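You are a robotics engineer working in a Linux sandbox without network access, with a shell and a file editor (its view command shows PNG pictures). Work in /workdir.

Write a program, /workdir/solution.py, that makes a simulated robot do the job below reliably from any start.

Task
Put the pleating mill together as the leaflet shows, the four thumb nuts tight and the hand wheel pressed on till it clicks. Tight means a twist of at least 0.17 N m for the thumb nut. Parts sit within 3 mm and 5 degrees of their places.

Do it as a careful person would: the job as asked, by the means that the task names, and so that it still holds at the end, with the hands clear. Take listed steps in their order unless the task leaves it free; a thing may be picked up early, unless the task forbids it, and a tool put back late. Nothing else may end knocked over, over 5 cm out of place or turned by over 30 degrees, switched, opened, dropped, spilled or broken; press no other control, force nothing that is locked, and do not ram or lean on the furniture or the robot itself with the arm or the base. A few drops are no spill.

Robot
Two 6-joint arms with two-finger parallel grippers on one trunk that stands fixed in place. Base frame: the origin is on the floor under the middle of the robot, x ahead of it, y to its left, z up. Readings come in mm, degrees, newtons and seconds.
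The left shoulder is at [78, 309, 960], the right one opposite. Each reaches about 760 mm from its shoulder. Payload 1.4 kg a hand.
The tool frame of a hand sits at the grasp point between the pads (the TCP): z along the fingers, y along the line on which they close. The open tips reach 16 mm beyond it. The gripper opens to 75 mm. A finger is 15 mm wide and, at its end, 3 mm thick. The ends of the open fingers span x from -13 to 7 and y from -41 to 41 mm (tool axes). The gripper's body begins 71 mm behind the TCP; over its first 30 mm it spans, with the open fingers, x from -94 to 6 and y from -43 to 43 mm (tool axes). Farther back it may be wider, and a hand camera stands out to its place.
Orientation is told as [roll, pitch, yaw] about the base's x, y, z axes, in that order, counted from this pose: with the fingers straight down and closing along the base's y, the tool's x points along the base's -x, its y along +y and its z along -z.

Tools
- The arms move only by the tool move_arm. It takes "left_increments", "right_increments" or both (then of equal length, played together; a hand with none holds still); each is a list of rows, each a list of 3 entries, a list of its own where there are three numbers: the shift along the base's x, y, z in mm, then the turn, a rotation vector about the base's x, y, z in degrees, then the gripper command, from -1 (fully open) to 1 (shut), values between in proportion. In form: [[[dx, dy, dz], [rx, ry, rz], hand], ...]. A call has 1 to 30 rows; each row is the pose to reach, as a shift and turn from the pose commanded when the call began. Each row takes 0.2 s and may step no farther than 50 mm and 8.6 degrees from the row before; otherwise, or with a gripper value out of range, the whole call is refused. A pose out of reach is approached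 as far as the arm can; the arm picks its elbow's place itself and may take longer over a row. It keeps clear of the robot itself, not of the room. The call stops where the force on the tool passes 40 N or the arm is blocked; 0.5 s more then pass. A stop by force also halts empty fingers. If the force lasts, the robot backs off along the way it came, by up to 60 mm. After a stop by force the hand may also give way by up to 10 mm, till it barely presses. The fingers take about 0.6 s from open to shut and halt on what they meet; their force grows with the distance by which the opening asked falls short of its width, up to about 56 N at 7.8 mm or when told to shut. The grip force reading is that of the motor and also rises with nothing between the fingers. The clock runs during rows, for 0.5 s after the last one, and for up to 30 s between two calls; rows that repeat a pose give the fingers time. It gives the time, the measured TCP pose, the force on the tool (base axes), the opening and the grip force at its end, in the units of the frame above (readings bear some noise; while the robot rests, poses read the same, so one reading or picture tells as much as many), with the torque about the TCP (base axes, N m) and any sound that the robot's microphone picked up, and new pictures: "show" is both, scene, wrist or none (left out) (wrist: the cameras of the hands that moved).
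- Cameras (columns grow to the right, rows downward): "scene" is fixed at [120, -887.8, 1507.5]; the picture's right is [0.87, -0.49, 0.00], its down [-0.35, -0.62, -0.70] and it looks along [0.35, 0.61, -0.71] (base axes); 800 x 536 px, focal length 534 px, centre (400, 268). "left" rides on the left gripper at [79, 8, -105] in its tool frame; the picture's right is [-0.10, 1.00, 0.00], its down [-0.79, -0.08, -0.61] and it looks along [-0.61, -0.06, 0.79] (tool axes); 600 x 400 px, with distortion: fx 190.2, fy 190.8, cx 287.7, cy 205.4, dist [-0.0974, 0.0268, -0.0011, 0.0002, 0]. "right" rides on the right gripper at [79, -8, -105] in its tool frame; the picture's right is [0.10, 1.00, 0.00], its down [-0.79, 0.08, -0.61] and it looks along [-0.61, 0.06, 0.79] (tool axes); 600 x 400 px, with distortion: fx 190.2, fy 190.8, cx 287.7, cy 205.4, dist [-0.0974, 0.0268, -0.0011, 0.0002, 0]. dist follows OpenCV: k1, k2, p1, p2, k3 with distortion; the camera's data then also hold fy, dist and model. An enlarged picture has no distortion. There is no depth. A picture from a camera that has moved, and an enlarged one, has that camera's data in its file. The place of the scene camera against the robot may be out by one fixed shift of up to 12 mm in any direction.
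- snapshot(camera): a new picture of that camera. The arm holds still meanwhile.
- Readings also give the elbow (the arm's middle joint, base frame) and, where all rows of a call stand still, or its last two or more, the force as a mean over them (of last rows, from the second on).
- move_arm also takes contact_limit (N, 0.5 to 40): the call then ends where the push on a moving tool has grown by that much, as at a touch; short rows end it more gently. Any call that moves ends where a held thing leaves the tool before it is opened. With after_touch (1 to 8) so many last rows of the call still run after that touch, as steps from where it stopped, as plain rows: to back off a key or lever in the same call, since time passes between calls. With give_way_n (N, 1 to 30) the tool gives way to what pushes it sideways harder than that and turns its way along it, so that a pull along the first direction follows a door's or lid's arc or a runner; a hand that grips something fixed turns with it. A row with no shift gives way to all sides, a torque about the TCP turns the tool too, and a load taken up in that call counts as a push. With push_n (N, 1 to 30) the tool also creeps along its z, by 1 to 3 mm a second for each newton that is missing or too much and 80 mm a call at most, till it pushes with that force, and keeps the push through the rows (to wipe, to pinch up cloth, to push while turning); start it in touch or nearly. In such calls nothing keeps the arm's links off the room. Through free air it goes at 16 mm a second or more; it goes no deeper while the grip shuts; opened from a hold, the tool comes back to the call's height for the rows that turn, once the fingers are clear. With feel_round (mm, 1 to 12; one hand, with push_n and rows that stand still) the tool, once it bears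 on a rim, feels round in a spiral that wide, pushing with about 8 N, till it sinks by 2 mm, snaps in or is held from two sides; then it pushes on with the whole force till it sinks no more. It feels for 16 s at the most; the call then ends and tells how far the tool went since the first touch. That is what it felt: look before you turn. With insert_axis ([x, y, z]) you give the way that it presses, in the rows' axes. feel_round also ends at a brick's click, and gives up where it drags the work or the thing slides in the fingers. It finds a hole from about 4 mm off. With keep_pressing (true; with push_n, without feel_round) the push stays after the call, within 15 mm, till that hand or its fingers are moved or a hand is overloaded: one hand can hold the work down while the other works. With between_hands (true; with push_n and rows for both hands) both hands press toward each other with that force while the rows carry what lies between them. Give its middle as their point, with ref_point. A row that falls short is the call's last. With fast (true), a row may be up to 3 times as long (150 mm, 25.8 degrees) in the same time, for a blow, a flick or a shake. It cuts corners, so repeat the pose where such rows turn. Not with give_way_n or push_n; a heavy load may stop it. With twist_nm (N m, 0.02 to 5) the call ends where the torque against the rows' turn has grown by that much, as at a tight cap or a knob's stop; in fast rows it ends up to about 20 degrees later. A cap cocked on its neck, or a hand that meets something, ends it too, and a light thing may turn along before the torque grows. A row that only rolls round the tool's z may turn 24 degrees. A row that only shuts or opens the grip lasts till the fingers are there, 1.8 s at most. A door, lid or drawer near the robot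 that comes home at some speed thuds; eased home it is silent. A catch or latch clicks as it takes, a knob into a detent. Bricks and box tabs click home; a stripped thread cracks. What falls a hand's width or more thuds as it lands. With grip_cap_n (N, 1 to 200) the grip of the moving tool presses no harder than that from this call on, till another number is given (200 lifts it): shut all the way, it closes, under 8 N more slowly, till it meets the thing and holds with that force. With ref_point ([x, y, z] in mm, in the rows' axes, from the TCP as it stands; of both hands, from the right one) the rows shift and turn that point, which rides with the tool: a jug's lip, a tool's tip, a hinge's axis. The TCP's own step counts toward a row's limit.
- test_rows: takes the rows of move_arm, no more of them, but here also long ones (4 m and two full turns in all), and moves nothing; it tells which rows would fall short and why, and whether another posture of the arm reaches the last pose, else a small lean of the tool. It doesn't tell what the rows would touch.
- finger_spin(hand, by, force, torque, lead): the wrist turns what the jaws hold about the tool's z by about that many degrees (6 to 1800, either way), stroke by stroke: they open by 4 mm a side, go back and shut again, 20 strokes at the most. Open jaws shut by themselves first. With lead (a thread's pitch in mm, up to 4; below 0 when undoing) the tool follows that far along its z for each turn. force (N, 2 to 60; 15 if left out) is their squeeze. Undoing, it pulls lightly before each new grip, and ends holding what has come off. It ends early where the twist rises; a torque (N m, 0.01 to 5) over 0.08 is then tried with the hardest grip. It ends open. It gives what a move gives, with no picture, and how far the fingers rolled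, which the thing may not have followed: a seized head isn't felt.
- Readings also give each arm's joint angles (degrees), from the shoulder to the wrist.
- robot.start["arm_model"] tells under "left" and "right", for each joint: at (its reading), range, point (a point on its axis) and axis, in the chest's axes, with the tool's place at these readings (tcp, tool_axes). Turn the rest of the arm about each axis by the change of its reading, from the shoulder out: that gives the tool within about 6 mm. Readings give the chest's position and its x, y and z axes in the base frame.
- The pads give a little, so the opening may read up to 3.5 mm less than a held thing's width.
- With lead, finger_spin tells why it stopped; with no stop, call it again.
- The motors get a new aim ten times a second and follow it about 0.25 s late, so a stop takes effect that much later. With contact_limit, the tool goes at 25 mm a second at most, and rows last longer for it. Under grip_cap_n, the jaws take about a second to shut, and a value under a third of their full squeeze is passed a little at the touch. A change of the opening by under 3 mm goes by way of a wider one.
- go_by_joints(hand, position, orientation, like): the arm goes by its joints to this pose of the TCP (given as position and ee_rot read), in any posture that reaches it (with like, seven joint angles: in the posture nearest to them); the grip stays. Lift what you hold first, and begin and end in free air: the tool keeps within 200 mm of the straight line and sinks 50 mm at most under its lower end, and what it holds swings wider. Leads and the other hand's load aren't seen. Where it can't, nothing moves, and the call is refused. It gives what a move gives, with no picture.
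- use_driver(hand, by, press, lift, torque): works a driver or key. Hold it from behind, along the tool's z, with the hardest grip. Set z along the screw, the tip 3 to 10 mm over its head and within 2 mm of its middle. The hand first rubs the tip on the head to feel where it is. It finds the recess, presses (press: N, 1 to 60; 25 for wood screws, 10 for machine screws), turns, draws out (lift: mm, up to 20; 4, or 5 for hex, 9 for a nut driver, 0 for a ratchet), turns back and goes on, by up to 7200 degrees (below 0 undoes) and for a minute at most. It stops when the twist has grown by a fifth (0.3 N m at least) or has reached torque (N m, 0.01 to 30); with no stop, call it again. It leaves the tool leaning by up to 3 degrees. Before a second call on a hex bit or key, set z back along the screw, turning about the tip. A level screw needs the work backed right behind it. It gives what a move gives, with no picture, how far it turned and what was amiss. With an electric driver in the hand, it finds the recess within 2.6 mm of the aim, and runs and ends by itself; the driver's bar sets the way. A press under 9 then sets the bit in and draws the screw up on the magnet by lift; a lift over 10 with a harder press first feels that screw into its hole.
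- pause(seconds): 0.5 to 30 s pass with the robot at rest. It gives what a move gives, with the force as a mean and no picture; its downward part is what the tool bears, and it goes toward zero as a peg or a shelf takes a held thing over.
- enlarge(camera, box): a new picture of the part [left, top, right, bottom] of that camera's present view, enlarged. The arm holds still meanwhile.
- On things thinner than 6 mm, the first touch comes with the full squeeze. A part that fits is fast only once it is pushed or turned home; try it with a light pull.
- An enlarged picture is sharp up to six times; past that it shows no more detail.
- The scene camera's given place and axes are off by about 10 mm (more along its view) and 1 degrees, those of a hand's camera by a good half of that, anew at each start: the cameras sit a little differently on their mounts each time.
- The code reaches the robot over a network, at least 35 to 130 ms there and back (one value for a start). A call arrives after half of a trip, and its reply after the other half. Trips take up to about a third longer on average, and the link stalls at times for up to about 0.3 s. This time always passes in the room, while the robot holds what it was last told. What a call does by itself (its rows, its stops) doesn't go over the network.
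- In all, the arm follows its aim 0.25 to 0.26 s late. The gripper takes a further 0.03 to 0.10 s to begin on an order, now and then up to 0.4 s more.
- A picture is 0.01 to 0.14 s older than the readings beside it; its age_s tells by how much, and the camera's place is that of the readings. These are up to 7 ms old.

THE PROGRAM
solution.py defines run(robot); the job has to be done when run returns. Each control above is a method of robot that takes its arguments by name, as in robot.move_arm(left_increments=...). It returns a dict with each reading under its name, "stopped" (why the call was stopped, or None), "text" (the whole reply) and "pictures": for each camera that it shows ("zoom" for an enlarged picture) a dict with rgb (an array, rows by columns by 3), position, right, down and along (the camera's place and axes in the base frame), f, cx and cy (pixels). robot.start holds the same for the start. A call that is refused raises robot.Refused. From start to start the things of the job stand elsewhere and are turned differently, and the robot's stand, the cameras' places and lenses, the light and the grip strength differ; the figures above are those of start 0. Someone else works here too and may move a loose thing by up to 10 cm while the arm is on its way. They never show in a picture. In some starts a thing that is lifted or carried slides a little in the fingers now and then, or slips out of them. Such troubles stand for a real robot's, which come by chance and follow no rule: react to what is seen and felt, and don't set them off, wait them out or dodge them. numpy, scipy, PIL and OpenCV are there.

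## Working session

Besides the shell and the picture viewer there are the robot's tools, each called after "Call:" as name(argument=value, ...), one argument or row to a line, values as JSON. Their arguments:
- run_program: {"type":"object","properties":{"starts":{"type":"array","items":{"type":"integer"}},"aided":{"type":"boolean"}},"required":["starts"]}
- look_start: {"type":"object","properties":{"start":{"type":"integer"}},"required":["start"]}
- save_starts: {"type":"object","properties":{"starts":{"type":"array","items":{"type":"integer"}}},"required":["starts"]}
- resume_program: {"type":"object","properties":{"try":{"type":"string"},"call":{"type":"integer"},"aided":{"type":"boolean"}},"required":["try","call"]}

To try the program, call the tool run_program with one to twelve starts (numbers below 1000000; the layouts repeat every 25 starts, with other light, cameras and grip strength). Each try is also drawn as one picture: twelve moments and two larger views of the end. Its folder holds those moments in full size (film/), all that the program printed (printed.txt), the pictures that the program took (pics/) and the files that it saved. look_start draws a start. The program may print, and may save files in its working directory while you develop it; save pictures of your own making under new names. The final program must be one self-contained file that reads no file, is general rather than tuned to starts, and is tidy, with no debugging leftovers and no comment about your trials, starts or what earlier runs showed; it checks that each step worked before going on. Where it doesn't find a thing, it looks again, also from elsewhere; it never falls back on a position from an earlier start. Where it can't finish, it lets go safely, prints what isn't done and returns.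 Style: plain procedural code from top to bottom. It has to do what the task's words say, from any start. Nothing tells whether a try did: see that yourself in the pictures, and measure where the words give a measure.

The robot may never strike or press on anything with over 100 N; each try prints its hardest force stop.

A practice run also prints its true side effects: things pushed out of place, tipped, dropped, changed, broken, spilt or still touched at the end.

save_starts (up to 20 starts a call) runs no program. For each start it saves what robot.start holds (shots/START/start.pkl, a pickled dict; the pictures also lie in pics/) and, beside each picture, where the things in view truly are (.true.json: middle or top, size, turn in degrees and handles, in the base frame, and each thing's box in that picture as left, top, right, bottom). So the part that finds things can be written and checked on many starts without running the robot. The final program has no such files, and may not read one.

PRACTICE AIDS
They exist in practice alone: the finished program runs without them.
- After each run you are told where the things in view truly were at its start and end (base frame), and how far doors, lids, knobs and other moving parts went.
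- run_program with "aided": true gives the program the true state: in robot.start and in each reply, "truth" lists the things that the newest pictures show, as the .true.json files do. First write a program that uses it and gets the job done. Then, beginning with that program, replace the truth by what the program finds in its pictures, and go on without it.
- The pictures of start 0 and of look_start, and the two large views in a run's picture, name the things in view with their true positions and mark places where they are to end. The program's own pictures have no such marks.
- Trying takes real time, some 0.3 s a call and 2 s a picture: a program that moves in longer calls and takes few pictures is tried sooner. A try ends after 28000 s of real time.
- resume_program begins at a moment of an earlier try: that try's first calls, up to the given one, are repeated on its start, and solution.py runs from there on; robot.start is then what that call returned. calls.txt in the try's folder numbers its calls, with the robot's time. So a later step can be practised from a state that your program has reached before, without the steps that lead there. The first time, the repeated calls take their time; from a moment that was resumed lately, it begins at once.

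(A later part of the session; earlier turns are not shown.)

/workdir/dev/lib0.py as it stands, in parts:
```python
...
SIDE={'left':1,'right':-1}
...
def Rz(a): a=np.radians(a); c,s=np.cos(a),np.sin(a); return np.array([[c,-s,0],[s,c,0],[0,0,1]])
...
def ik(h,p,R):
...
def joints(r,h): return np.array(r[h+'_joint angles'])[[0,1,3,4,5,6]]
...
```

View /workdir/pics/m.png

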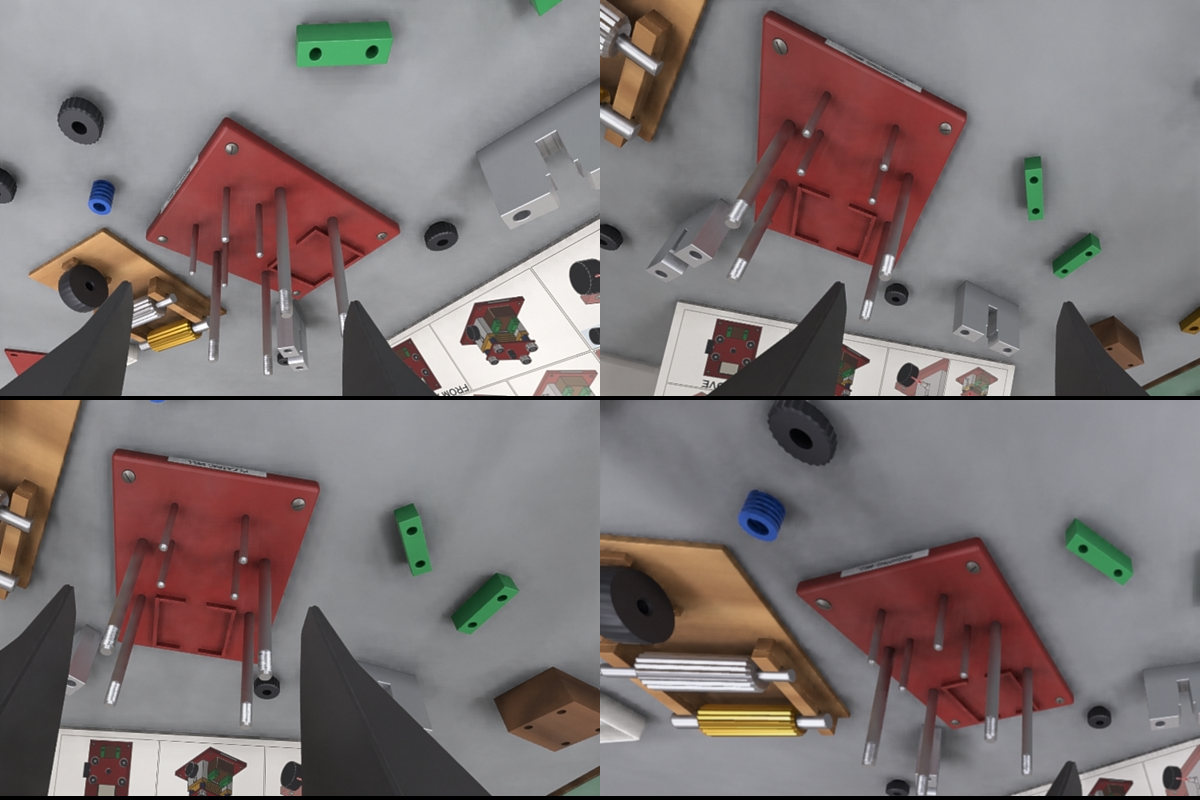

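```bash
cd /workdir/dev; cat > meas0.py <<'E'
from lib0 import *
import json
def cam(n):
    c=json.load(open(f'../runs/001_start0/pics/{n}_zoom.json')); return {k:np.array(v) for k,v in c.items()}
def ray(c,u): return c['along']+c['right']*(u[0]-c['cx'])/c['f']+c['down']*(u[1]-c['cy'])/c['f']
def at(c,u,z): d=ray(c,u); return c['position']+d*(z-c['position'][2])/d[2]
def hgt(c,u,P):
    d=ray(c,u); t=((P-c['position'])[:2]@d[:2])/(d[:2]@d[:2]); return (c['position']+t*d)[2]
c=cam('006')
S=np.array([at(c,u,730) for u in [(155,266),(290,442),(637,303),(488,142)]])
ex=S[2]+S[3]-S[0]-S[1]; yaw=np.degrees(np.arctan2(ex[1],ex[0])); o=S.mean(0); print(o,yaw)
loc=lambda P:Rz(-yaw)@(P-o)
print([loc(s) for s in S])
for b,t in [((277,243),(272,29)),((392,382),(393,166)),((515,333),(524,118)),((228,302),(224,208)),((287,378),(285,283)),((355,351),(355,257)),((294,277),(292,183))]:
    P=at(c,b,730); print(loc(P),hgt(c,t,P)-730)
for u in [(118,266),(277,482),(677,314),(500,123)]: print(loc(at(c,u,730)))
print('pocket',[loc(at(c,u,735)) for u in [(404,212),(430,246),(451,275),(483,310),(616,258),(583,224),(558,200),(533,170)]])
print('nut',loc(at(c,(549,66),732)),[np.linalg.norm(at(c,a,732)-at(c,b,732)) for a,b in [((517,67),(580,67)),((536,66),(560,66))]])
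c=cam('007')
print('rack',[at(c,u,725) for u in [(93,193),(137,472),(681,405)]])
for u,z in [((435,424),743),((432,398),743),((613,358),745),((597,305),745),((413,334),743),((198,291),747)]: print(at(c,u,z))
c=cam('008')
for u,z in [((469,66),756),((523,60),756),((538,110),756),((482,117),756),((413,309),736),((471,296),736),((244,149),732),((329,111),732),((645,176),778),((687,238),778)]: print(at(c,u,z))
E
python3 meas0.py
```

```text
[ 537.98 -146.09  730.  ] 0.21769712323511678
[array([-74.77,  54.79,   0.  ]), array([-74.78, -54.79,   0.  ]), array([ 74.84, -54.92,   0.  ]), array([74.71, 54.92,  0.  ])]
[-27.74  43.21   0.  ] 103.76691760246047
[-27.25 -46.07   0.  ] 104.13173777176655
[ 25.97 -46.1    0.  ] 103.85699265055086
[-59.8   22.73   0.  ] 47.14313507091583
[-59.96 -24.91   0.  ] 47.54894888684487
[-31.04 -24.78   0.  ] 47.10315512547754
[-31.32  22.7   -0.  ] 47.19536714208107
[-87.13  61.86   0.  ]
[-88.36 -70.19   0.  ]
[ 84.65 -67.59   0.  ]
[85.09 62.79  0.  ]
pocket [array([21.25, 29.62,  5.  ]), array([20.05,  7.39,  5.  ]), array([ 18.66, -10.93,   5.  ]), array([ 19.2 , -33.79,   5.  ]), array([ 78.49, -33.99,   5.  ]), array([ 78.03, -11.01,   5.  ]), array([77.12,  5.88,  5.  ]), array([78.1 , 26.17,  5.  ])]
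nut [120.4   82.28   2.  ] [np.float64(25.98236833944746), np.float64(9.901744916120583)]
rack [array([ 419.66, -231.95,  725.  ]), array([ 378.14, -342.51,  725.  ]), array([ 539.02, -403.45,  725.  ])]
[ 459.85 -383.67  743.  ]
[ 464.35 -374.56  743.  ]
[ 520.56 -390.06  745.  ]
[ 528.2  -369.59  745.  ]
[ 472.55 -349.78  743.  ]
[ 420.88 -304.05  747.  ]
[607.38 213.56 756.  ]
[634.2 204.9 756. ]
[619.78 159.71 756.  ]
[592.36 167.99 756.  ]
[504.31  66.   736.  ]
[532.71  61.58 736.  ]
[488.46 235.49 732.  ]
[540.56 246.06 732.  ]
[623.74  53.76 778.  ]
[616.66   0.43 778.  ]
```

```bash
mkdir -p /workdir/src; cd /workdir/src; cat > a_math.py <<'E'
import numpy as np
import cv2
from scipy.optimize import least_squares
from scipy.spatial import ConvexHull
from scipy.spatial.transform import Rotation


# ---------------------------------------------------------------- poses (4 x 4, mm and degrees)

def turn(vector):
    return cv2.Rodrigues(np.radians(np.asarray(vector, float)))[0]


def turn_of(R):
    return np.degrees(Rotation.from_matrix(R[:3, :3]).as_rotvec())


def rx(angle):
    return turn([angle, 0, 0])


def ry(angle):
    return turn([0, angle, 0])


def rz(angle):
    return turn([0, 0, angle])


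def pose(p=(0, 0, 0), R=None):
    T = np.eye(4)
    T[:3, 3] = p
    if R is not None:
        T[:3, :3] = R
    return T


def inv(T):
    return pose(-T[:3, :3].T @ T[:3, 3], T[:3, :3].T)


def apply(T, points):
    return np.asarray(points, float) @ T[:3, :3].T + T[:3, 3]


def shifted(T, d):
    return pose(T[:3, 3] + d, T[:3, :3])


def nudged(T, x):
    """T shifted by x[:3] and turned by x[3:], both in its own axes."""
    return T @ pose(x[:3], turn(x[3:]))


def offset(A, B):
    """The nudge that takes A to B."""
    D = inv(A) @ B
    return np.r_[D[:3, 3], turn_of(D)]


def norm(v):
    return np.linalg.norm(v, axis=-1)


def unit(v):
    return v / np.maximum(norm(v), 1e-9)[..., None]


def wrap(angle, period=360):
    return (angle + period / 2) % period - period / 2


def yaw_of(T):
    return np.degrees(np.arctan2(T[1, 0] - T[0, 1], T[0, 0] + T[1, 1]))


def lean_of(T):
    return np.degrees(np.arccos(np.clip(T[2, 2], -1, 1)))


def box_corners(low, high):
    return np.array([[x, y, z] for x in (low[0], high[0]) for y in (low[1], high[1]) for z in (low[2], high[2])], float)


E
cat > c_shapes.py <<'E'
# ---------------------------------------------------------------- shapes
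# A shape has edge samples (point, tangent, radius: a radius other than 0 stands for the outline of a
# cylinder round that point) and convex solids, which hide edges and which the hand must keep clear of.

def new_shape():
    return {'edges': np.zeros((0, 7)), 'solids': [], 'corners': np.zeros((0, 3))}


def add_line(shape, a, b, radius=0.0, gap=3.0):
    a, b = np.array(a, float), np.array(b, float)
    n = max(1, int(round(norm(b - a) / gap)))
    points = a + (b - a) * ((np.arange(n) + 0.5) / n)[:, None]
    for r in {radius, -radius}:
        rows = np.c_[points, np.tile(unit(b - a), (n, 1)), np.full(n, r)]
        shape['edges'] = np.vstack([shape['edges'], rows])


def ring(centre, radius, n, axis=2):
    a = (np.arange(n) + 0.5) * 2 * np.pi / n
    return np.array(centre, float) + radius * np.roll(np.c_[np.cos(a), np.sin(a), 0 * a], axis - 2, 1)


def add_circle(shape, centre, radius, axis=2, gap=2.2):
    n = max(8, int(round(2 * np.pi * radius / gap)))
    points = ring(centre, radius, n, axis)
    tangents = np.cross(np.eye(3)[axis], points - centre) / radius
    shape['edges'] = np.vstack([shape['edges'], np.c_[points, tangents, np.zeros(n)]])


def add_solid(shape, points):
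    hull = ConvexHull(points)
    shape['solids'].append(np.unique(np.round(hull.equations, 5), axis=0))
    shape['corners'] = np.vstack([shape['corners'], np.asarray(points)[hull.vertices]])


def add_loop(shape, points, radius=0.0, gap=3.0):
    for a, b in zip(points, np.roll(points, -1, 0)):
        add_line(shape, a, b, radius, gap)


def rectangle(x0, x1, y0, y1, z):
    return np.array([[x0, y0, z], [x1, y0, z], [x1, y1, z], [x0, y1, z]], float)


def add_box(shape, low, high, gap=3.0):
    bottom, top = (rectangle(low[0], high[0], low[1], high[1], z) for z in (low[2], high[2]))
    add_loop(shape, bottom, gap=gap)
    add_loop(shape, top, gap=gap)
    for a, b in zip(bottom, top):
        add_line(shape, a, b, gap=gap)
    add_solid(shape, box_corners(low, high))


def add_rod(shape, start, length, radius, axis=2, ends=(0, 1), gap=3.0):
    start = np.array(start, float)
    tips = [start, start + length * np.eye(3)[axis]]
    add_line(shape, tips[0], tips[1], radius, gap)
    for k in ends:
        add_circle(shape, tips[k], radius, axis)
    add_solid(shape, np.vstack([ring(p, radius, 8 if radius < 6 else 14, axis) for p in tips]))


E
cat > d_vision.py <<'E'
# ---------------------------------------------------------------- fitting shapes to pictures
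# A view is a picture without distortion: rgb, tone (what edges are sought in), T (camera pose), f, cx, cy.

def make_view(rgb, T, f, cx, cy):
    tone = cv2.GaussianBlur(np.sqrt(rgb.astype(np.float32) + 12) * 16, (0, 0), 0.7)
    return {'rgb': rgb, 'tone': tone, 'T': T, 'f': f, 'cx': cx, 'cy': cy}


def project(view, points):
    c = apply(inv(view['T']), points)
    return c[..., :2] / np.maximum(c[..., 2:], 1) * view['f'] + [view['cx'] - 0.5, view['cy'] - 0.5]


def rays(view, pixels):
    xy = (np.asarray(pixels, float) - [view['cx'] - 0.5, view['cy'] - 0.5]) / view['f']
    return np.concatenate([xy, np.ones_like(xy[..., :1])], -1) @ view['T'][:3, :3].T


def on_plane(view, pixels, height):
    d, eye = rays(view, pixels), view['T'][:3, 3]
    return eye + d * ((height - eye[2]) / np.minimum(d[..., 2:], -1e-3))


def in_picture(view, pixels, margin=3):
    height, width = view['rgb'].shape[:2]
    return np.all((pixels > margin) & (pixels < [width - 1 - margin, height - 1 - margin]), -1)


def sample(image, pixels):
    pixels = np.ascontiguousarray(pixels, np.float32)
    return cv2.remap(image, pixels, None, cv2.INTER_LINEAR, borderMode=cv2.BORDER_REPLICATE)


def hidden(eye, points, things, grow=-0.35):
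    """Which points a solid of things, a list of (shape, pose), hides from the eye."""
    result = np.zeros(len(points), bool)
    for shape, T in things:
        back = inv(T)
        start, path = apply(back, eye), (points - eye) @ T[:3, :3]
        middle = shape['corners'].mean(0)
        along = np.clip(path @ (middle - start) / norm(path) ** 2, 0, 1)
        near = np.flatnonzero(norm(start + path * along[:, None] - middle) < norm(shape['corners'] - middle).max() + 3)
        for planes in shape['solids'] if len(near) else ():
            depth = planes[:, :3] @ start + planes[:, 3] - grow
            rate = path[near] @ planes[:, :3].T
            cross = -depth / np.where(np.abs(rate) < 1e-9, 1e-9, rate)
            enter = np.where(rate < -1e-9, cross, 0).max(1)
            leave = np.where(rate >= -1e-9, cross, 1).min(1)
            result[near] |= np.maximum(enter, 0) < np.minimum(leave, 1)
    return result


def outline(view, edges, T):
    """The edge samples in space as this view sees them, their pixels and the picture's normals there."""
    points, tangents, radius = apply(T, edges[:, :3]), edges[:, 3:6] @ T[:3, :3].T, edges[:, 6:7]
    to_eye = view['T'][:3, 3] - points
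    to_eye -= tangents * np.sum(to_eye * tangents, 1, keepdims=True)
    share = np.clip(np.abs(radius) / np.maximum(norm(to_eye), 1e-6)[:, None], 0, 1)
    to_eye = unit(to_eye)
    points = points + radius * np.sqrt(1 - share ** 2) * np.cross(tangents, to_eye) + np.abs(radius) * share * to_eye
    pixels = project(view, points)
    along = unit(project(view, points + 0.2 * tangents) - pixels)
    return points, pixels, np.c_[-along[:, 1], along[:, 0]]


def seen_edges(view, shape, T, others=()):
    points, pixels, _ = outline(view, shape['edges'], T)
    eye = view['T'][:3, 3]
    keep = np.flatnonzero(in_picture(view, pixels) & ((points - eye) @ view['T'][:3, 2] > 15))
    keep = keep[~hidden(eye, points[keep], [(shape, T)] + list(others))]
    if 'hand' in view:
        keep = keep[~hidden(eye, points[keep], view['hand'], 0.6)]
    return keep


def edge_profiles(view, pixels, normals, reach):
    """Edge strength across each sample, in steps of half a pixel."""
    steps = np.arange(-reach - 1, reach + 1.01, 0.5)
    grid = pixels[:, None] + steps[None, :, None] * normals[:, None]
    side = np.c_[normals[:, 1], -normals[:, 0]][:, None] * 1.2
    tone = (sample(view['tone'], grid - side) + sample(view['tone'], grid) + sample(view['tone'], grid + side)) / 3
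    return steps[1:-1], norm(tone[:, 2:] - tone[:, :-2])


def find_edges(view, pixels, normals, reach):
    """How far along its normal the likeliest edge lies from each sample, and how sure that is."""
    steps, g = edge_profiles(view, pixels, normals, np.ceil(reach))
    inner = g[:, 1:-1]
    peaks = (inner >= g[:, :-2]) & (inner > g[:, 2:])
    merit = peaks * inner / (inner + 25) * np.exp(-(steps[1:-1] / (0.8 * reach)) ** 2)
    k, rows = merit.argmax(1) + 1, np.arange(len(g))
    before, top, after = g[rows, k - 1], g[rows, k], g[rows, k + 1]
    fine = np.clip(0.5 * (before - after) / np.minimum(before - 2 * top + after, -1e-6), -0.5, 0.5)
    return steps[k] + 0.5 * fine, (merit.max(1) > 0) * top ** 2 / (top ** 2 + 64)


def pixel_rates(view, points, normals, T):
    """Pixels along the normal for each mm and degree by which the pose T is nudged."""
    c = apply(inv(view['T']), points)
    by_point = np.c_[normals, -np.sum(normals * c[:, :2], 1) / c[:, 2]] * (view['f'] / c[:, 2:])
    by_point = by_point @ view['T'][:3, :3].T @ T[:3, :3]
    return np.c_[by_point, np.radians(np.cross(apply(inv(T), points), by_point))]


def fit_shape(views, shape, T, spread, others=(), reaches=(8, 6, 4, 3, 2, 2, 2), prior=None):
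    """The pose that lays the shape's edges on the pictures' edges; it is expected within spread of prior.

    Gives the pose, the share of the visible samples that lie on an edge, and their number."""
    prior = T if prior is None else prior
    stiffness = np.diag(1 / np.square(spread)) if np.ndim(spread) == 1 else spread
    share, count = 0.0, 0
    for k, reach in enumerate(reaches):
        if k % 3 == 0:
            edges = [shape['edges'][seen_edges(view, shape, T, others)] for view in views]
        rates, gaps, sure = [], [], []
        for view, part in zip(views, edges):
            if len(part):
                points, pixels, normals = outline(view, part, T)
                gap, weight = find_edges(view, pixels, normals, reach)
                rates.append(pixel_rates(view, points, normals, T))
                gaps.append(gap)
                sure.append(weight)
        if not rates:
            return T, 0.0, 0
        rates, gaps, sure = np.vstack(rates), np.concatenate(gaps), np.concatenate(sure)
        step, pull = np.zeros(6), offset(T, prior)
        for scale in (0.6, 0.4, 0.3, 0.25):
            weight = 0.6 * sure / (1 + ((gaps - rates @ step) / (scale * reach)) ** 2) ** 2
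            step = np.linalg.solve(rates.T @ (rates * weight[:, None]) + stiffness, rates.T @ (weight * gaps) + stiffness @ pull)
        T = nudged(T, step)
        share, count = np.mean(sure * np.exp(-(gaps - rates @ step) ** 2 / 1.5)), len(gaps)
    return T, share, count


def edge_strength(view):
    """For each pixel, how surely an edge of each of 8 directions passes there."""
    if 'strength' not in view:
        gx, gy = (cv2.Sobel(view['tone'], cv2.CV_32F, *d, scale=0.125) for d in ((1, 0), (0, 1)))
        a, b, c = (gx * gx).sum(2), (gx * gy).sum(2), (gy * gy).sum(2)
        size, angle = a + c, 0.5 * np.arctan2(2 * b, a - c)
        around = cv2.blur(size / (size + 50), (15, 15))
        layers = [size / (size + 50) * np.cos(angle - k * np.pi / 8) ** 8 - 0.3 * around for k in range(8)]
        view['strength'] = {0: np.array(layers, np.float32)}
    return view['strength']


def match_poses(view, shape, T, moves, others=(), slack=1, limit=140):
    """How well the shape's edges match if T is shifted by each of moves (base axes)."""
    strength = edge_strength(view)
    if slack not in strength:
        disc = cv2.getStructuringElement(cv2.MORPH_ELLIPSE, (2 * slack + 1,) * 2)
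        strength[slack] = np.array([cv2.blur(cv2.dilate(layer, disc), (slack + 1 | 1,) * 2) for layer in strength[0]])
    edges = shape['edges'][seen_edges(view, shape, T, others)]
    if len(edges) < 8:
        return np.zeros(len(moves))
    edges = edges[np.linspace(0, len(edges) - 1, min(limit, len(edges))).astype(int)]
    points, _, normals = outline(view, edges, T)
    layer = np.round(np.arctan2(normals[:, 1], normals[:, 0]) * 8 / np.pi).astype(int) % 8
    pixels = project(view, points[None] + moves[:, None])
    inside = in_picture(view, pixels, 0)
    u, v = np.where(inside[..., None], np.round(pixels), 0).astype(int).transpose(2, 0, 1)
    return (strength[slack][layer, v, u] * inside).mean(1)


def grid(*ranges):
    return np.stack(np.meshgrid(*ranges, indexing='ij'), -1).reshape(-1, len(ranges))


def span(half, step):
    n = int(np.ceil(half / step))
    return np.arange(-n, n + 1) * float(step)


E
cd ../dev; cat > dv.py <<'E'
import sys, pickle, glob, time
import numpy as np
np.set_printoptions(precision=2,suppress=True,linewidth=200)
for f in sorted(glob.glob('/workdir/src/[a-y]_*.py')): exec(compile(open(f).read(),f,'exec'))
from PIL import Image
def picview(p,T=None):
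    if T is None:
        R=np.c_[p['right'],p['down'],p['along']]; u,_,v=np.linalg.svd(R); T=pose(p['position'],u@v)
    return make_view(p['rgb'],T,p['f'],p['cx'],p['cy'])
def draw(view,items,others=(),sc=2,img=None):
    if img is None: img=cv2.resize(view['rgb'],None,fx=sc,fy=sc,interpolation=cv2.INTER_CUBIC)
    for i,(sh,T) in enumerate(items):
        k=seen_edges(view,sh,T,list(others)+[it for j,it in enumerate(items) if j!=i])
        if not len(k): continue
        _,px,_=outline(view,sh['edges'][k],T)
        for u in (px+.5)*sc-.5: cv2.circle(img,(int(u[0]*16),int(u[1]*16)),14,[(0,255,0),(255,255,0),(0,255,255),(255,0,255)][i%4],-1,cv2.LINE_AA,4)
    return img
def crop(img,view,sh,T,sc=2,m=15):
    u=(project(view,apply(T,sh['corners']))+.5)*sc
    a=np.maximum(u.min(0)-m,0).astype(int); b=(u.max(0)+m).astype(int); return img[a[1]:max(b[1],a[1]+2),a[0]:max(b[0],a[0]+2)]
def save(ims,cols=2,out='/workdir/pics/m.png',W=None):
    ims=[m for m in ims if m.size]
    if W: ims=[cv2.resize(m,None,fx=min(W[0]/m.shape[1],W[1]/m.shape[0]),fy=min(W[0]/m.shape[1],W[1]/m.shape[0]),interpolation=cv2.INTER_AREA) for m in ims]
    w=max(m.shape[1] for m in ims);h=max(m.shape[0] for m in ims)
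    O=np.zeros((h*((len(ims)+cols-1)//cols),w*cols,3),'u1')
    for i,m in enumerate(ims): O[i//cols*h:i//cols*h+m.shape[0],i%cols*w:i%cols*w+m.shape[1]]=m
    Image.fromarray(O).save(out)
E
cat > fitbase.py <<'E'
from dv import *
def base_shape(g):
    s=new_shape(); r=g['r']
    for z in (-r,-g['t']+r): add_loop(s,rectangle(-g['L']+r,g['L']-r,-g['W']+r,g['W']-r,z),r,gap=6)
    add_solid(s,np.vstack([box_corners([-g['L']+a,-g['W']+b,-g['t']+c],[g['L']-a,g['W']-b,-c]) for a,b,c in [(0,r*.7,r*.7),(r*.7,0,r*.7),(r*.7,r*.7,0)]]))
    for sy in (-1,1):
        for sx in (-1,1):
            add_circle(s,[g['sx']*sx,g['sy']*sy,g['sz']],g['sr'])
            add_rod(s,[g['px']*sx+g['p0'],g['py']*sy,0],g['ph']-1.5,g['pr'],ends=(),gap=4)
            add_circle(s,[g['px']*sx+g['p0'],g['py']*sy,g['ph']],g['ptr'])
        for x in (g['n1'],g['n2']):
            add_rod(s,[x,g['ny']*sy,0],g['nh']-1.5,g['nr'],ends=(),gap=4)
            add_circle(s,[x,g['ny']*sy,g['nh']],g['ntr'])
    return s
G=dict(r=2,t=10,L=86,W=66,sx=75,sy=55,sz=.5,sr=4.3,px=27,p0=0,py=45,ph=104,pr=4,ptr=2.6,n1=-60,n2=-31,ny=24,nh=47,nr=2.5,ntr=1.3)
if __name__=='__main__':
    L=[l for l in pickle.load(open('../runs/004_start0/log.pkl','rb')) if l['tag']=='basev']
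    sh=base_shape(G); T0=pose([560,-178,730],rz(0)); ims=[]; out=[]
    plate=dict(sh); plate['edges']=sh['edges'][sh['edges'][:,2]<-1]
    for i,l in enumerate(L):
        v=picview(l['pic']); t=time.time()
        rgb=v['rgb'].astype('f4'); red=np.clip((rgb[...,0]/(rgb[...,1:].max(2)+5)-1.2)*3,0,1)*(rgb[...,1]<1.3*rgb[...,2])
        red=cv2.morphologyEx(red,cv2.MORPH_CLOSE,np.ones((15,15))); red=cv2.morphologyEx(red,cv2.MORPH_OPEN,np.ones((15,15)))
        vr=make_view((np.dstack([red]*3)*255).astype('u1'),v['T'],v['f'],v['cx'],v['cy'])
        mv=grid(span(50,3),span(50,3),[0.]); best=max(((sc.max(),k,mv[sc.argmax()]) for k in (-6,0,6) for sc in [match_poses(vr,plate,T0@pose(R=rz(k)),mv,slack=4)]),key=lambda b:b[0])
        T=shifted(T0@pose(R=rz(best[1])),best[2])
        T,s1,n=fit_shape([vr],plate,T,[20,20,20,5,5,5],reaches=(20,15,10,8,6,4))
        T,s2,n=fit_shape([v],sh,T,[20,20,20,5,5,5],reaches=(14,12,10,8,6,4,3,2,2))
        print(i,l['cam'],T[:3,3],turn_of(T),'%.2f %.2f %d %.1fs'%(s1,s2,n,time.time()-t))
        out.append((T,s2))
        if i in (0,5,23,43): ims.append(crop(draw(v,[(sh,T)]),v,sh,T))
    save(ims); pickle.dump(out,open('basefit.pkl','wb'))
E
python3 fitbase.py | awk 'NR%3==1'
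```

```text
0 right [ 554.86 -201.21  727.68] [-0.83  0.16 -3.57] 0.57 0.61 545 0.5s
3 right [ 558.18 -192.08  722.27] [ 0.65  1.04 -3.49] 0.78 0.57 527 0.4s
6 right [ 549.06 -184.09  722.42] [ 1.26  4.64 -4.04] 0.77 0.51 510 0.4s
9 right [ 557.4  -197.2   727.07] [-0.08  0.05 -2.9 ] 0.57 0.63 534 0.3s
12 right [ 554.78 -189.26  722.11] [ 0.25  2.92 -4.47] 0.77 0.51 501 0.3s
15 right [ 558.85 -201.73  724.9 ] [-0.51  0.39 -3.63] 0.51 0.62 544 0.3s
18 right [ 548.24 -194.66  720.73] [ 0.52  1.82 -3.48] 0.76 0.56 546 0.3s
21 right [ 551.94 -196.67  720.78] [-0.11  1.74 -4.1 ] 0.77 0.57 549 0.4s
24 right [ 559.56 -194.3   722.33] [ 0.62  0.26 -3.12] 0.73 0.61 543 0.4s
27 right [ 549.65 -199.5   721.08] [ 0.07  1.58 -3.93] 0.67 0.54 549 0.4s
30 right [ 556.87 -194.03  719.03] [ 0.08  1.6  -4.37] 0.77 0.52 512 0.3s
33 right [ 556.62 -192.96  722.2 ] [-0.28  2.21 -4.4 ] 0.62 0.48 490 0.3s
36 right [ 556.96 -189.16  721.41] [ 0.62  2.53 -4.11] 0.71 0.52 497 0.3s
39 right [ 547.62 -192.21  722.25] [ 0.44  1.24 -3.41] 0.55 0.58 549 0.4s
42 left [ 584.52 -190.61  738.17] [-3.03 -1.82  4.68] 0.59 0.54 549 0.5s
45 left [ 589.48 -197.1   740.94] [-3.08 -1.53  4.76] 0.73 0.54 495 0.4s
48 left [ 586.96 -188.18  745.01] [-3.51 -2.4   4.45] 0.64 0.57 524 0.5s
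51 left [ 568.64 -199.17  739.  ] [-2.95 -0.31  4.47] 0.80 0.59 490 0.5s
54 left [ 587.77 -191.24  735.47] [-2.45 -1.51  4.77] 0.73 0.56 545 0.4s
57 left [ 580.35 -194.83  737.53] [-1.94 -0.95  4.61] 0.77 0.57 503 0.3s
```

View /workdir/pics/m.png

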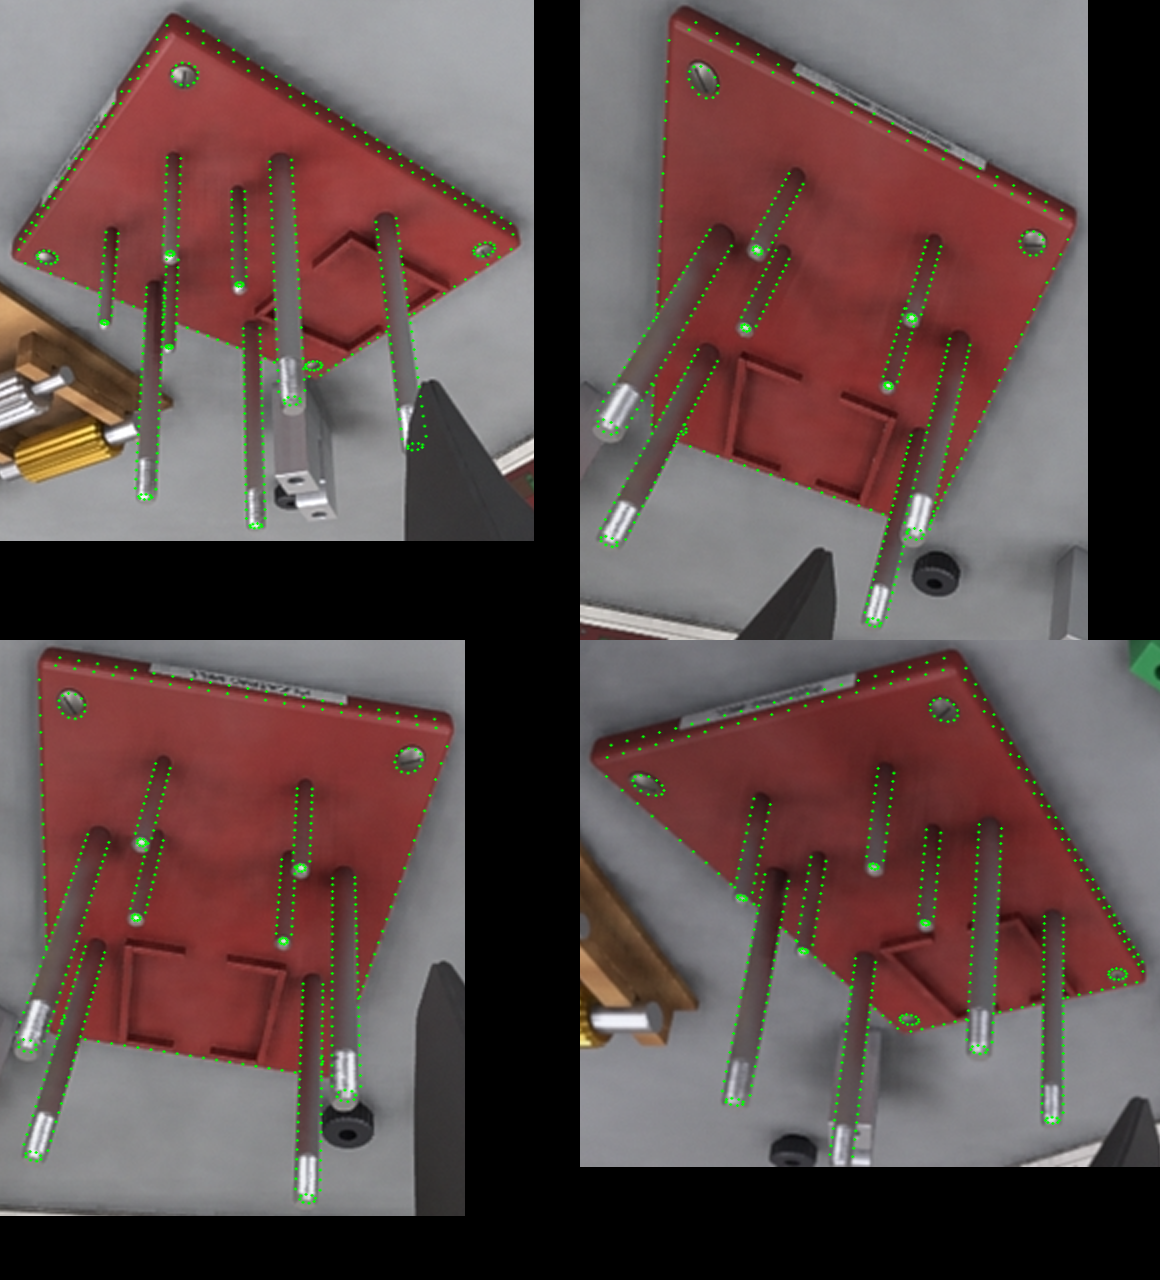

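```bash
cd /workdir/dev; cat >> dv.py <<'E'
def fit_geo(build,G,names,obs,iters=5,reach=(4,3,2.5,2,2),spread=(20,20,20,10,10,10),verbose=True):
    """obs: list of [view,T,others]"""
    G=dict(G)
    for it in range(iters):
        rc=reach[min(it,len(reach)-1)]
        sh=build(G); dsh=[build({**G,n:G[n]+1e-3}) for n in names]
        A=np.eye(len(names))*1.0; b=np.zeros(len(names)); ss=[]
        for o in obs:
            v,T,others=o
            T,s,n=fit_shape([v],sh,T,np.array(spread,float),others,reaches=(rc,rc,rc)); o[1]=T; ss.append(s)
            k=seen_edges(v,sh,T,others)
            if len(k)<10: continue
            P,px,nr=outline(v,sh['edges'][k],T); gap,w=find_edges(v,px,nr,rc); w=w/(1+(gap/(.35*rc))**2)**2
            J=pixel_rates(v,P,nr,T)
            D=np.array([np.sum((outline(v,d['edges'][k],T)[1]-px)*nr,1)/1e-3 if len(d['edges'])==len(sh['edges']) else 0*gap for d in dsh]).T
            H=J.T@(J*w[:,None])+np.diag(1/np.square(spread)); Pm=lambda X: X-J@np.linalg.solve(H,J.T@(X*(w[:,None] if X.ndim>1 else w)))
            D2=Pm(D); A+=D2.T@(D2*w[:,None]); b+=D2.T@(w*gap)
        d=np.linalg.solve(A,b)*1.3
        for n,x in zip(names,d): G[n]+=x
        if verbose and (it==0 or it==iters-1): print('share %.3f'%np.mean(ss),{n:round(float(G[n]),2) for n in names})
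    return G
E
cat > geo1.py <<'E'
from fitbase import *
L=[l for l in pickle.load(open('../runs/004_start0/log.pkl','rb')) if l['tag']=='basev']
F=pickle.load(open('basefit.pkl','rb'))
obs=[[picview(l['pic']),T,[]] for l,(T,s) in zip(L,F)]
G.update(ph=106,nh=48)
G2=fit_geo(base_shape,G,[n for n in G if n not in('py','sz')],obs,iters=10)
pickle.dump([o[1] for o in obs],open('basefit2.pkl','wb'))
E
time python3 geo1.py
cat > kinfit.py <<'E'
from dv import *
import lib0
L=[l for l in pickle.load(open('../runs/004_start0/log.pkl','rb')) if l['tag']=='basev']
F=pickle.load(open('basefit2.pkl','rb'))
def frames(h,q):
    s=lib0.SIDE[h]; R=rz(-s*q[0]); p=np.array([60,300.*s,960]); P=[p];A=[np.array([0,0,-s])]
    p=p+R@[20,0,0]; P.append(p);A.append(R[:,1])
    R=R@ry(q[1]); p=p+R@[0,0,264]; P.append(p);A.append(R[:,1])
    R=R@ry(q[2]-90); p=p+R@[245,0,60]; P.append(p);A.append(R[:,1])
    R=R@ry(q[3]-90); p=p+R@[0,0,-74]; P.append(p);A.append(R[:,0]*s)
    R=R@rx(s*(q[4]-90)); P.append(p);A.append(R[:,2]*s)
    R=R@rz(s*q[5])@lib0.DOWN
    return pose(p+R@[44,0,166.3],R),np.array(P),np.array(A)
def torques(h,q):
    T,P,A=frames(h,q)
    C=[P[1],(P[1]+P[2])/2,(P[2]+P[3])/2,(P[3]+P[4])/2,apply(T,[-44,0,-160]),apply(T,[-40,0,-95])]; M=[.2,1.3,1.0,.45,.4,.7]
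    return np.array([sum(np.cross(C[k]-P[j],[0,0,-9.81*M[k]])@A[j] for k in range(j,6)) for j in range(6)])/1000
for h in ('right','left'):
    D=[]; prev=None
    for l,T in zip(L,F):
        if l['cam']!=h: continue
        v=picview(l['pic']); q=lib0.joints(l['r'],h)
        Tr=frames(h,q)[0]; cm=inv(Tr)@v['T']
        D.append((q,inv(v['T'])@T,torques(h,q),np.sign(q-prev) if prev is not None else 0*q,cm)); prev=q
    cm=D[0][4]; print(cm, np.std([offset(cm,d[4]) for d in D],0))
    def res(x):
        out=[]
        B=pose(x[:3],rz(x[3])); Cm=nudged(cm,x[4:10])
        for q,TB,tq,sg,_ in D:
            qq=q+x[10:16]+x[16:22]*tq+x[22:28]*sg+x[28:34]*np.tanh(tq/.1)
            e=offset(B,frames(h,qq)[0]@Cm@TB); out.append(e*[1,1,1,3,3,3])
        return np.r_[np.ravel(out),(x-x0)/sp]
    x0=np.r_[560,-180,730,0,np.zeros(30)]
    for name,a,b,c in (('offsets',1e-4,1e-4,1e-4),('+sag',1,1e-4,1e-4),('+sag+dir',1,1,1e-4),('+sag+lash',1,1e-4,1),('all',1,1,1)):
        sp=np.r_[50,50,.01,10,[5]*3,[.7]*3,[3]*6,[a]*6,[b]*6,[c]*6]
        r=least_squares(res,x0,x_scale=sp); x=r.x; e=r.fun[:-34].reshape(-1,6)/[1,1,1,3,3,3]
        print(name,e.std(0)); print('  B',x[:4],'cam',x[4:10],'off',x[10:16]); print('  sag',x[16:22],'dir',x[22:28],'lash',x[28:34])
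E
python3 kinfit.py
```

```text
share 0.546 {'r': 2.38, 't': 10.35, 'L': 87.25, 'W': 66.68, 'sx': 76.0, 'sy': 55.39, 'sr': 4.07, 'px': 27.04, 'p0': -0.52, 'ph': 106.54, 'pr': 4.07, 'ptr': 2.86, 'n1': -61.03, 'n2': -31.93, 'ny': 24.04, 'nh': 47.84, 'nr': 2.56, 'ntr': 1.64}
share 0.607 {'r': 2.1, 't': 11.49, 'L': 87.62, 'W': 66.54, 'sx': 76.27, 'sy': 55.44, 'sr': 4.12, 'px': 27.14, 'p0': -0.4, 'ph': 106.55, 'pr': 4.13, 'ptr': 3.04, 'n1': -61.09, 'n2': -31.9, 'ny': 24.03, 'nh': 47.73, 'nr': 2.58, 'ntr': 1.81}
[[   0.1    -0.79   -0.61   78.98]
 [   1.      0.08    0.06   -6.18]
 [  -0.     -0.61    0.79 -105.37]
 [   0.      0.      0.      1.  ]] [0.42 0.36 0.42 0.05 0.05 0.05]
offsets [1.46 1.6  0.91 0.16 0.1  0.12]
  B [ 576.66 -182.19  730.      0.3 ] cam [ 1.08  2.12 -3.71  0.63 -0.18 -0.48] off [ 0.17  0.72 -1.73 -2.15  0.32 -4.2 ]
  sag [-0. -0. -0. -0.  0. -0.] dir [-0. -0.  0. -0.  0. -0.] lash [ 0.  0. -0. -0.  0. -0.]
+sag [1.37 1.52 0.99 0.15 0.14 0.12]
  B [ 577.22 -181.62  730.      0.31] cam [ 0.97  2.61 -5.1   0.59 -0.12 -0.43] off [ 0.15  1.79 -1.07 -2.08  0.31 -4.21]
  sag [-0.   -0.06 -0.2  -0.13 -0.37  0.  ] dir [-0. -0.  0. -0.  0. -0.] lash [ 0.  0. -0.  0.  0.  0.]
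+sag+dir [1.36 1.39 0.94 0.17 0.15 0.09]
  B [ 577.75 -181.47  730.      0.26] cam [ 0.95  2.5  -5.06  0.61 -0.12 -0.42] off [ 0.16  1.99 -1.18 -1.9   0.35 -4.16]
  sag [ 0.   -0.07 -0.25 -0.3  -0.14  0.  ] dir [-0.04 -0.01  0.01 -0.05  0.04 -0.02] lash [-0.  0. -0.  0.  0.  0.]
+sag+lash [1.35 1.53 0.98 0.14 0.13 0.12]
  B [ 577.04 -181.71  730.      0.32] cam [ 0.97  2.41 -4.87  0.6  -0.14 -0.45] off [ 0.15  1.49 -0.88 -2.09  0.3  -4.22]
  sag [-0.   -0.06 -0.21 -0.17 -1.12  0.  ] dir [-0. -0.  0. -0.  0. -0.] lash [-0.    0.17 -0.1   0.04  0.16  0.01]
all [1.34 1.4  0.93 0.17 0.14 0.09]
  B [ 577.48 -181.57  730.      0.27] cam [ 0.95  2.19 -4.78  0.61 -0.13 -0.44] off [ 0.16  1.64 -0.94 -1.88  0.34 -4.18]
  sag [-0.   -0.06 -0.26 -0.27 -1.02  0.  ] dir [-0.04 -0.01  0.02 -0.05  0.05 -0.02] lash [ 0.    0.18 -0.1   0.01  0.19  0.03]
[[  -0.1    -0.79   -0.61   78.85]
 [   1.     -0.08   -0.06    7.07]
 [  -0.     -0.61    0.79 -104.59]
 [   0.      0.      0.      1.  ]] [0.29 0.3  0.23 0.04 0.05 0.05]
offsets [1.35 1.76 1.43 0.13 0.09 0.16]
  B [ 556.8  -186.16  730.      0.27] cam [ -3.86   0.92 -13.91   0.17  -0.63  -0.01] off [-0.26  0.92 -1.16  2.21 -0.1  -4.13]
  sag [-0.  0. -0. -0.  0. -0.] dir [-0.  0.  0. -0. -0. -0.] lash [-0.  0. -0.  0.  0. -0.]
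+sag [1.23 1.55 1.31 0.16 0.1  0.15]
  B [ 555.87 -185.86  730.      0.32] cam [ -4.4   -0.22 -11.94   0.04  -0.58   0.05] off [-0.28 -0.39 -4.21  3.05 -0.15 -4.08]
  sag [-0.    0.08  0.6  -1.07  1.61 -0.03] dir [-0. -0.  0. -0. -0. -0.] lash [-0. -0. -0.  0.  0. -0.]
+sag+dir [0.94 1.28 1.21 0.17 0.1  0.12]
  B [ 558.73 -188.34  730.      0.27] cam [ -4.41  -0.14 -11.01   0.1   -0.6    0.04] off [-0.28  0.1  -5.59  3.79 -0.14 -4.13]
  sag [-0.    0.12  0.53 -1.07  1.03 -0.03] dir [-0.06  0.04  0.11 -0.02 -0.1  -0.02] lash [ 0.  0. -0.  0.  0. -0.]
+sag+lash [1.17 1.44 1.31 0.18 0.1  0.15]
  B [ 554.97 -185.31  730.      0.3 ] cam [-4.57 -2.21 -9.85 -0.1  -0.57  0.07] off [-0.29 -0.88 -3.84  2.85 -0.18 -4.11]
  sag [ 0.    0.09  0.63 -0.92 -0.52 -0.01] dir [-0. -0.  0. -0. -0. -0.] lash [ 0.   -0.1  -0.43  0.55  0.52 -0.09]
all [0.92 1.22 1.2  0.18 0.1  0.13]
  B [ 558.02 -187.88  730.      0.26] cam [-4.53 -1.47 -9.71  0.01 -0.6   0.05] off [-0.28 -0.3  -5.04  3.21 -0.16 -4.15]
  sag [-0.    0.13  0.56 -0.99 -0.34 -0.02] dir [-0.05  0.04  0.11 -0.02 -0.09 -0.02] lash [ 0.   -0.03 -0.56  0.8   0.35 -0.2 ]
real	0m20.464s
user	0m20.263s
sys	0m0.400s
```

```bash
cd /workdir/dev; cat > kinfit2.py <<'E'
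exec(open('kinfit.py').read().split("for h in ('right','left'):")[0])
def fkg(h,q,E):
    s=lib0.SIDE[h]
    T=nudged(pose([60,300.*s,960]),E[0])@pose(R=rz(-s*q[0]))
    T=nudged(T@pose([20,0,0]),E[1])@pose(R=ry(q[1]))
    T=nudged(T@pose([0,0,264]),E[2])@pose(R=ry(q[2]-90))
    T=nudged(T@pose([245,0,60]),E[3])@pose(R=ry(q[3]-90))
    T=nudged(T@pose([0,0,-74]),E[4])@pose(R=rx(s*(q[4]-90)))
    T=nudged(T,E[5])@pose(R=rz(s*q[5])@lib0.DOWN)
    return T@pose([44,0,166.3])
Z=np.zeros((6,6))
D={}
for h in ('right','left'):
    D[h]=[]
    for l,T in zip(L,F):
        if l['cam']!=h: continue
        v=picview(l['pic']); q=lib0.joints(l['r'],h)
        D[h].append([q,inv(v['T'])@T,torques(h,q),v['T']])
    cm=inv(fkg(h,D[h][0][0],Z))@D[h][0][3]; cm=nudged(cm,np.mean([offset(cm,inv(fkg(h,d[0],Z))@d[3]) for d in D[h]],0)); print(cm)
    for d in D[h]:
        Tt=d[3]@inv(cm); d[0]=lib0.ik(h,Tt[:3,3],Tt[:3,:3])[0]; d[3]=cm
def res(x):
    out=[]; B=pose(x[:3],turn(x[3:6]))
    for k,h in enumerate(D):
        y=x[7+k*54:7+(k+1)*54]
        for q,TB,tq,cm in D[h]:
            TB=pose(TB[:3,3]*(1+x[6]/100),TB[:3,:3])
            e=offset(B,fkg(h,q+y[6:12]+y[12:18]*tq,y[18:].reshape(6,6))@nudged(cm,y[:6])@TB); out.append(e*[1,1,1,3,3,3])
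    return np.r_[np.ravel(out)/.4,(x-x0)/sp]
x0=np.r_[560,-180,730,np.zeros(112)]
for name,sc,sag,lin,ang in (('scale',3,1e-4,1e-4,1e-4),('scale+sag',3,.5,1e-4,1e-4),('scale+sag+lin',3,.5,2,1e-4),('scale+sag+ang',3,.5,1e-4,1),('all',3,.5,2,1)):
    a=np.r_[[5]*3,[.7]*3,[3]*6,[sag]*6,np.tile([lin]*3+[ang]*3,6)]
    sp=np.r_[50,50,.01,.01,.01,10,sc,a,a]
    r=least_squares(res,x0,x_scale=sp,method='lm'); x=r.x; e=r.fun[:-115].reshape(-1,6)/[1,1,1,3,3,3]*.4
    print(name,e.std(0),'B',x[:7])
    for k in (0,1):
        y=x[7+k*54:7+(k+1)*54]; print('  cam',y[:6],'off',y[6:12],'sag',y[12:18])
        if name=='all': print(y[18:].reshape(6,6))
E
time python3 kinfit2.py
```

```text
[[   0.1    -0.79   -0.61   78.65]
 [   1.      0.08    0.06   -6.89]
 [  -0.     -0.61    0.79 -105.06]
 [   0.      0.      0.      1.  ]]
[[  -0.1    -0.79   -0.61   78.92]
 [   1.     -0.08   -0.06    7.25]
 [   0.     -0.61    0.79 -104.53]
 [   0.      0.      0.      1.  ]]
scale [0.65 0.96 0.56 0.14 0.1  0.12] B [ 566.41 -165.16  730.      0.      0.01    1.94   -3.43]
  cam [ 2.37 -0.39  1.55  0.35 -0.07 -0.45] off [ 1.93  0.47 -0.37 -2.88  0.26 -3.96] sag [ 0.  0.  0.  0. -0. -0.]
  cam [-5.55  0.87 -9.71  0.15 -0.6   0.11] off [-2.12  1.16 -0.13  1.11 -0.24 -4.29] sag [ 0.  0.  0.  0.  0. -0.]
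scale+sag [0.63 0.93 0.53 0.12 0.08 0.12] B [ 565.11 -163.64  730.     -0.      0.01    2.09   -3.59]
  cam [ 2.47 -1.18  2.88  0.34 -0.11 -0.48] off [ 2.15 -0.23 -0.38 -2.89  0.26 -3.9 ] sag [ 0.    0.04  0.05  0.19  0.33 -0.02]
  cam [-5.94 -1.97 -6.68  0.02 -0.54  0.17] off [-2.16 -0.24  1.16  1.2  -0.27 -4.19] sag [ 0.    0.06 -0.14  0.44  1.5  -0.05]
scale+sag+lin [0.61 0.9  0.48 0.1  0.07 0.12] B [ 560.15 -160.87  730.     -0.      0.01    2.26   -4.39]
  cam [ 2.22  0.43  2.82  0.39 -0.05 -0.44] off [ 2.22 -0.17  0.15 -2.75  0.35 -3.99] sag [ 0.    0.04 -0.1   0.45  0.31 -0.02]
  cam [-4.94  0.59 -6.99  0.09 -0.68  0.03] off [-2.42 -0.72  2.3   1.24 -0.1  -4.3 ] sag [ 0.    0.07 -0.33  0.61  1.15 -0.04]
scale+sag+ang [0.59 0.89 0.25 0.06 0.06 0.11] B [ 564.96 -164.48  730.      0.      0.      1.92   -4.1 ]
  cam [ 2.21 -1.41  4.6   0.36 -0.06 -0.4 ] off [ 1.84  0.54 -0.23 -1.92  0.45 -3.48] sag [ 0.    0.02 -0.03  0.33  0.91 -0.02]
  cam [-5.19 -1.15 -5.58  0.16 -0.61  0.06] off [-1.57  2.11  0.63  1.63 -0.49 -3.73] sag [ 0.   -0.02 -0.11  0.44  1.7  -0.03]
all [0.59 0.88 0.24 0.06 0.05 0.11] B [ 563.16 -162.12  730.      0.      0.      2.04   -4.34]
  cam [ 2.31 -0.69  4.05  0.36 -0.06 -0.42] off [ 2.    0.41 -0.   -2.23  0.47 -3.47] sag [ 0.    0.03 -0.08  0.46  0.87 -0.02]
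[[-0.19  1.19  0.03  0.01 -0.48  0.22]
 [ 0.29 -0.02  0.04  0.18  0.05  0.22]
 [ 0.04 -0.02 -0.27  0.33 -0.   -0.09]
 [-0.41 -0.02 -0.33  0.1  -0.25 -0.3 ]
 [-0.56 -0.02 -1.19 -0.05 -0.43  0.35]
 [-0.57  0.08 -0.58 -0.05  0.17  0.39]]
  cam [-5.26  0.69 -6.12  0.23 -0.59  0.07] off [-1.71  0.92  0.45  1.29 -0.54 -3.72] sag [ 0.    0.02 -0.03  0.27  1.34 -0.03]
[[ 0.19 -1.22 -2.08  0.05 -1.36  0.19]
 [-1.28 -0.17 -2.08 -0.37  0.1   0.21]
 [ 0.05 -0.16 -1.82 -0.12  0.05  0.09]
 [ 0.15 -0.15  0.12  0.22  0.14 -0.15]
 [-0.32 -0.15 -1.59 -0.06  0.04  0.14]
 [-0.32  0.35  0.84 -0.06 -0.08 -0.41]]
real	2m18.267s
user	2m14.800s
sys	0m0.365s
```

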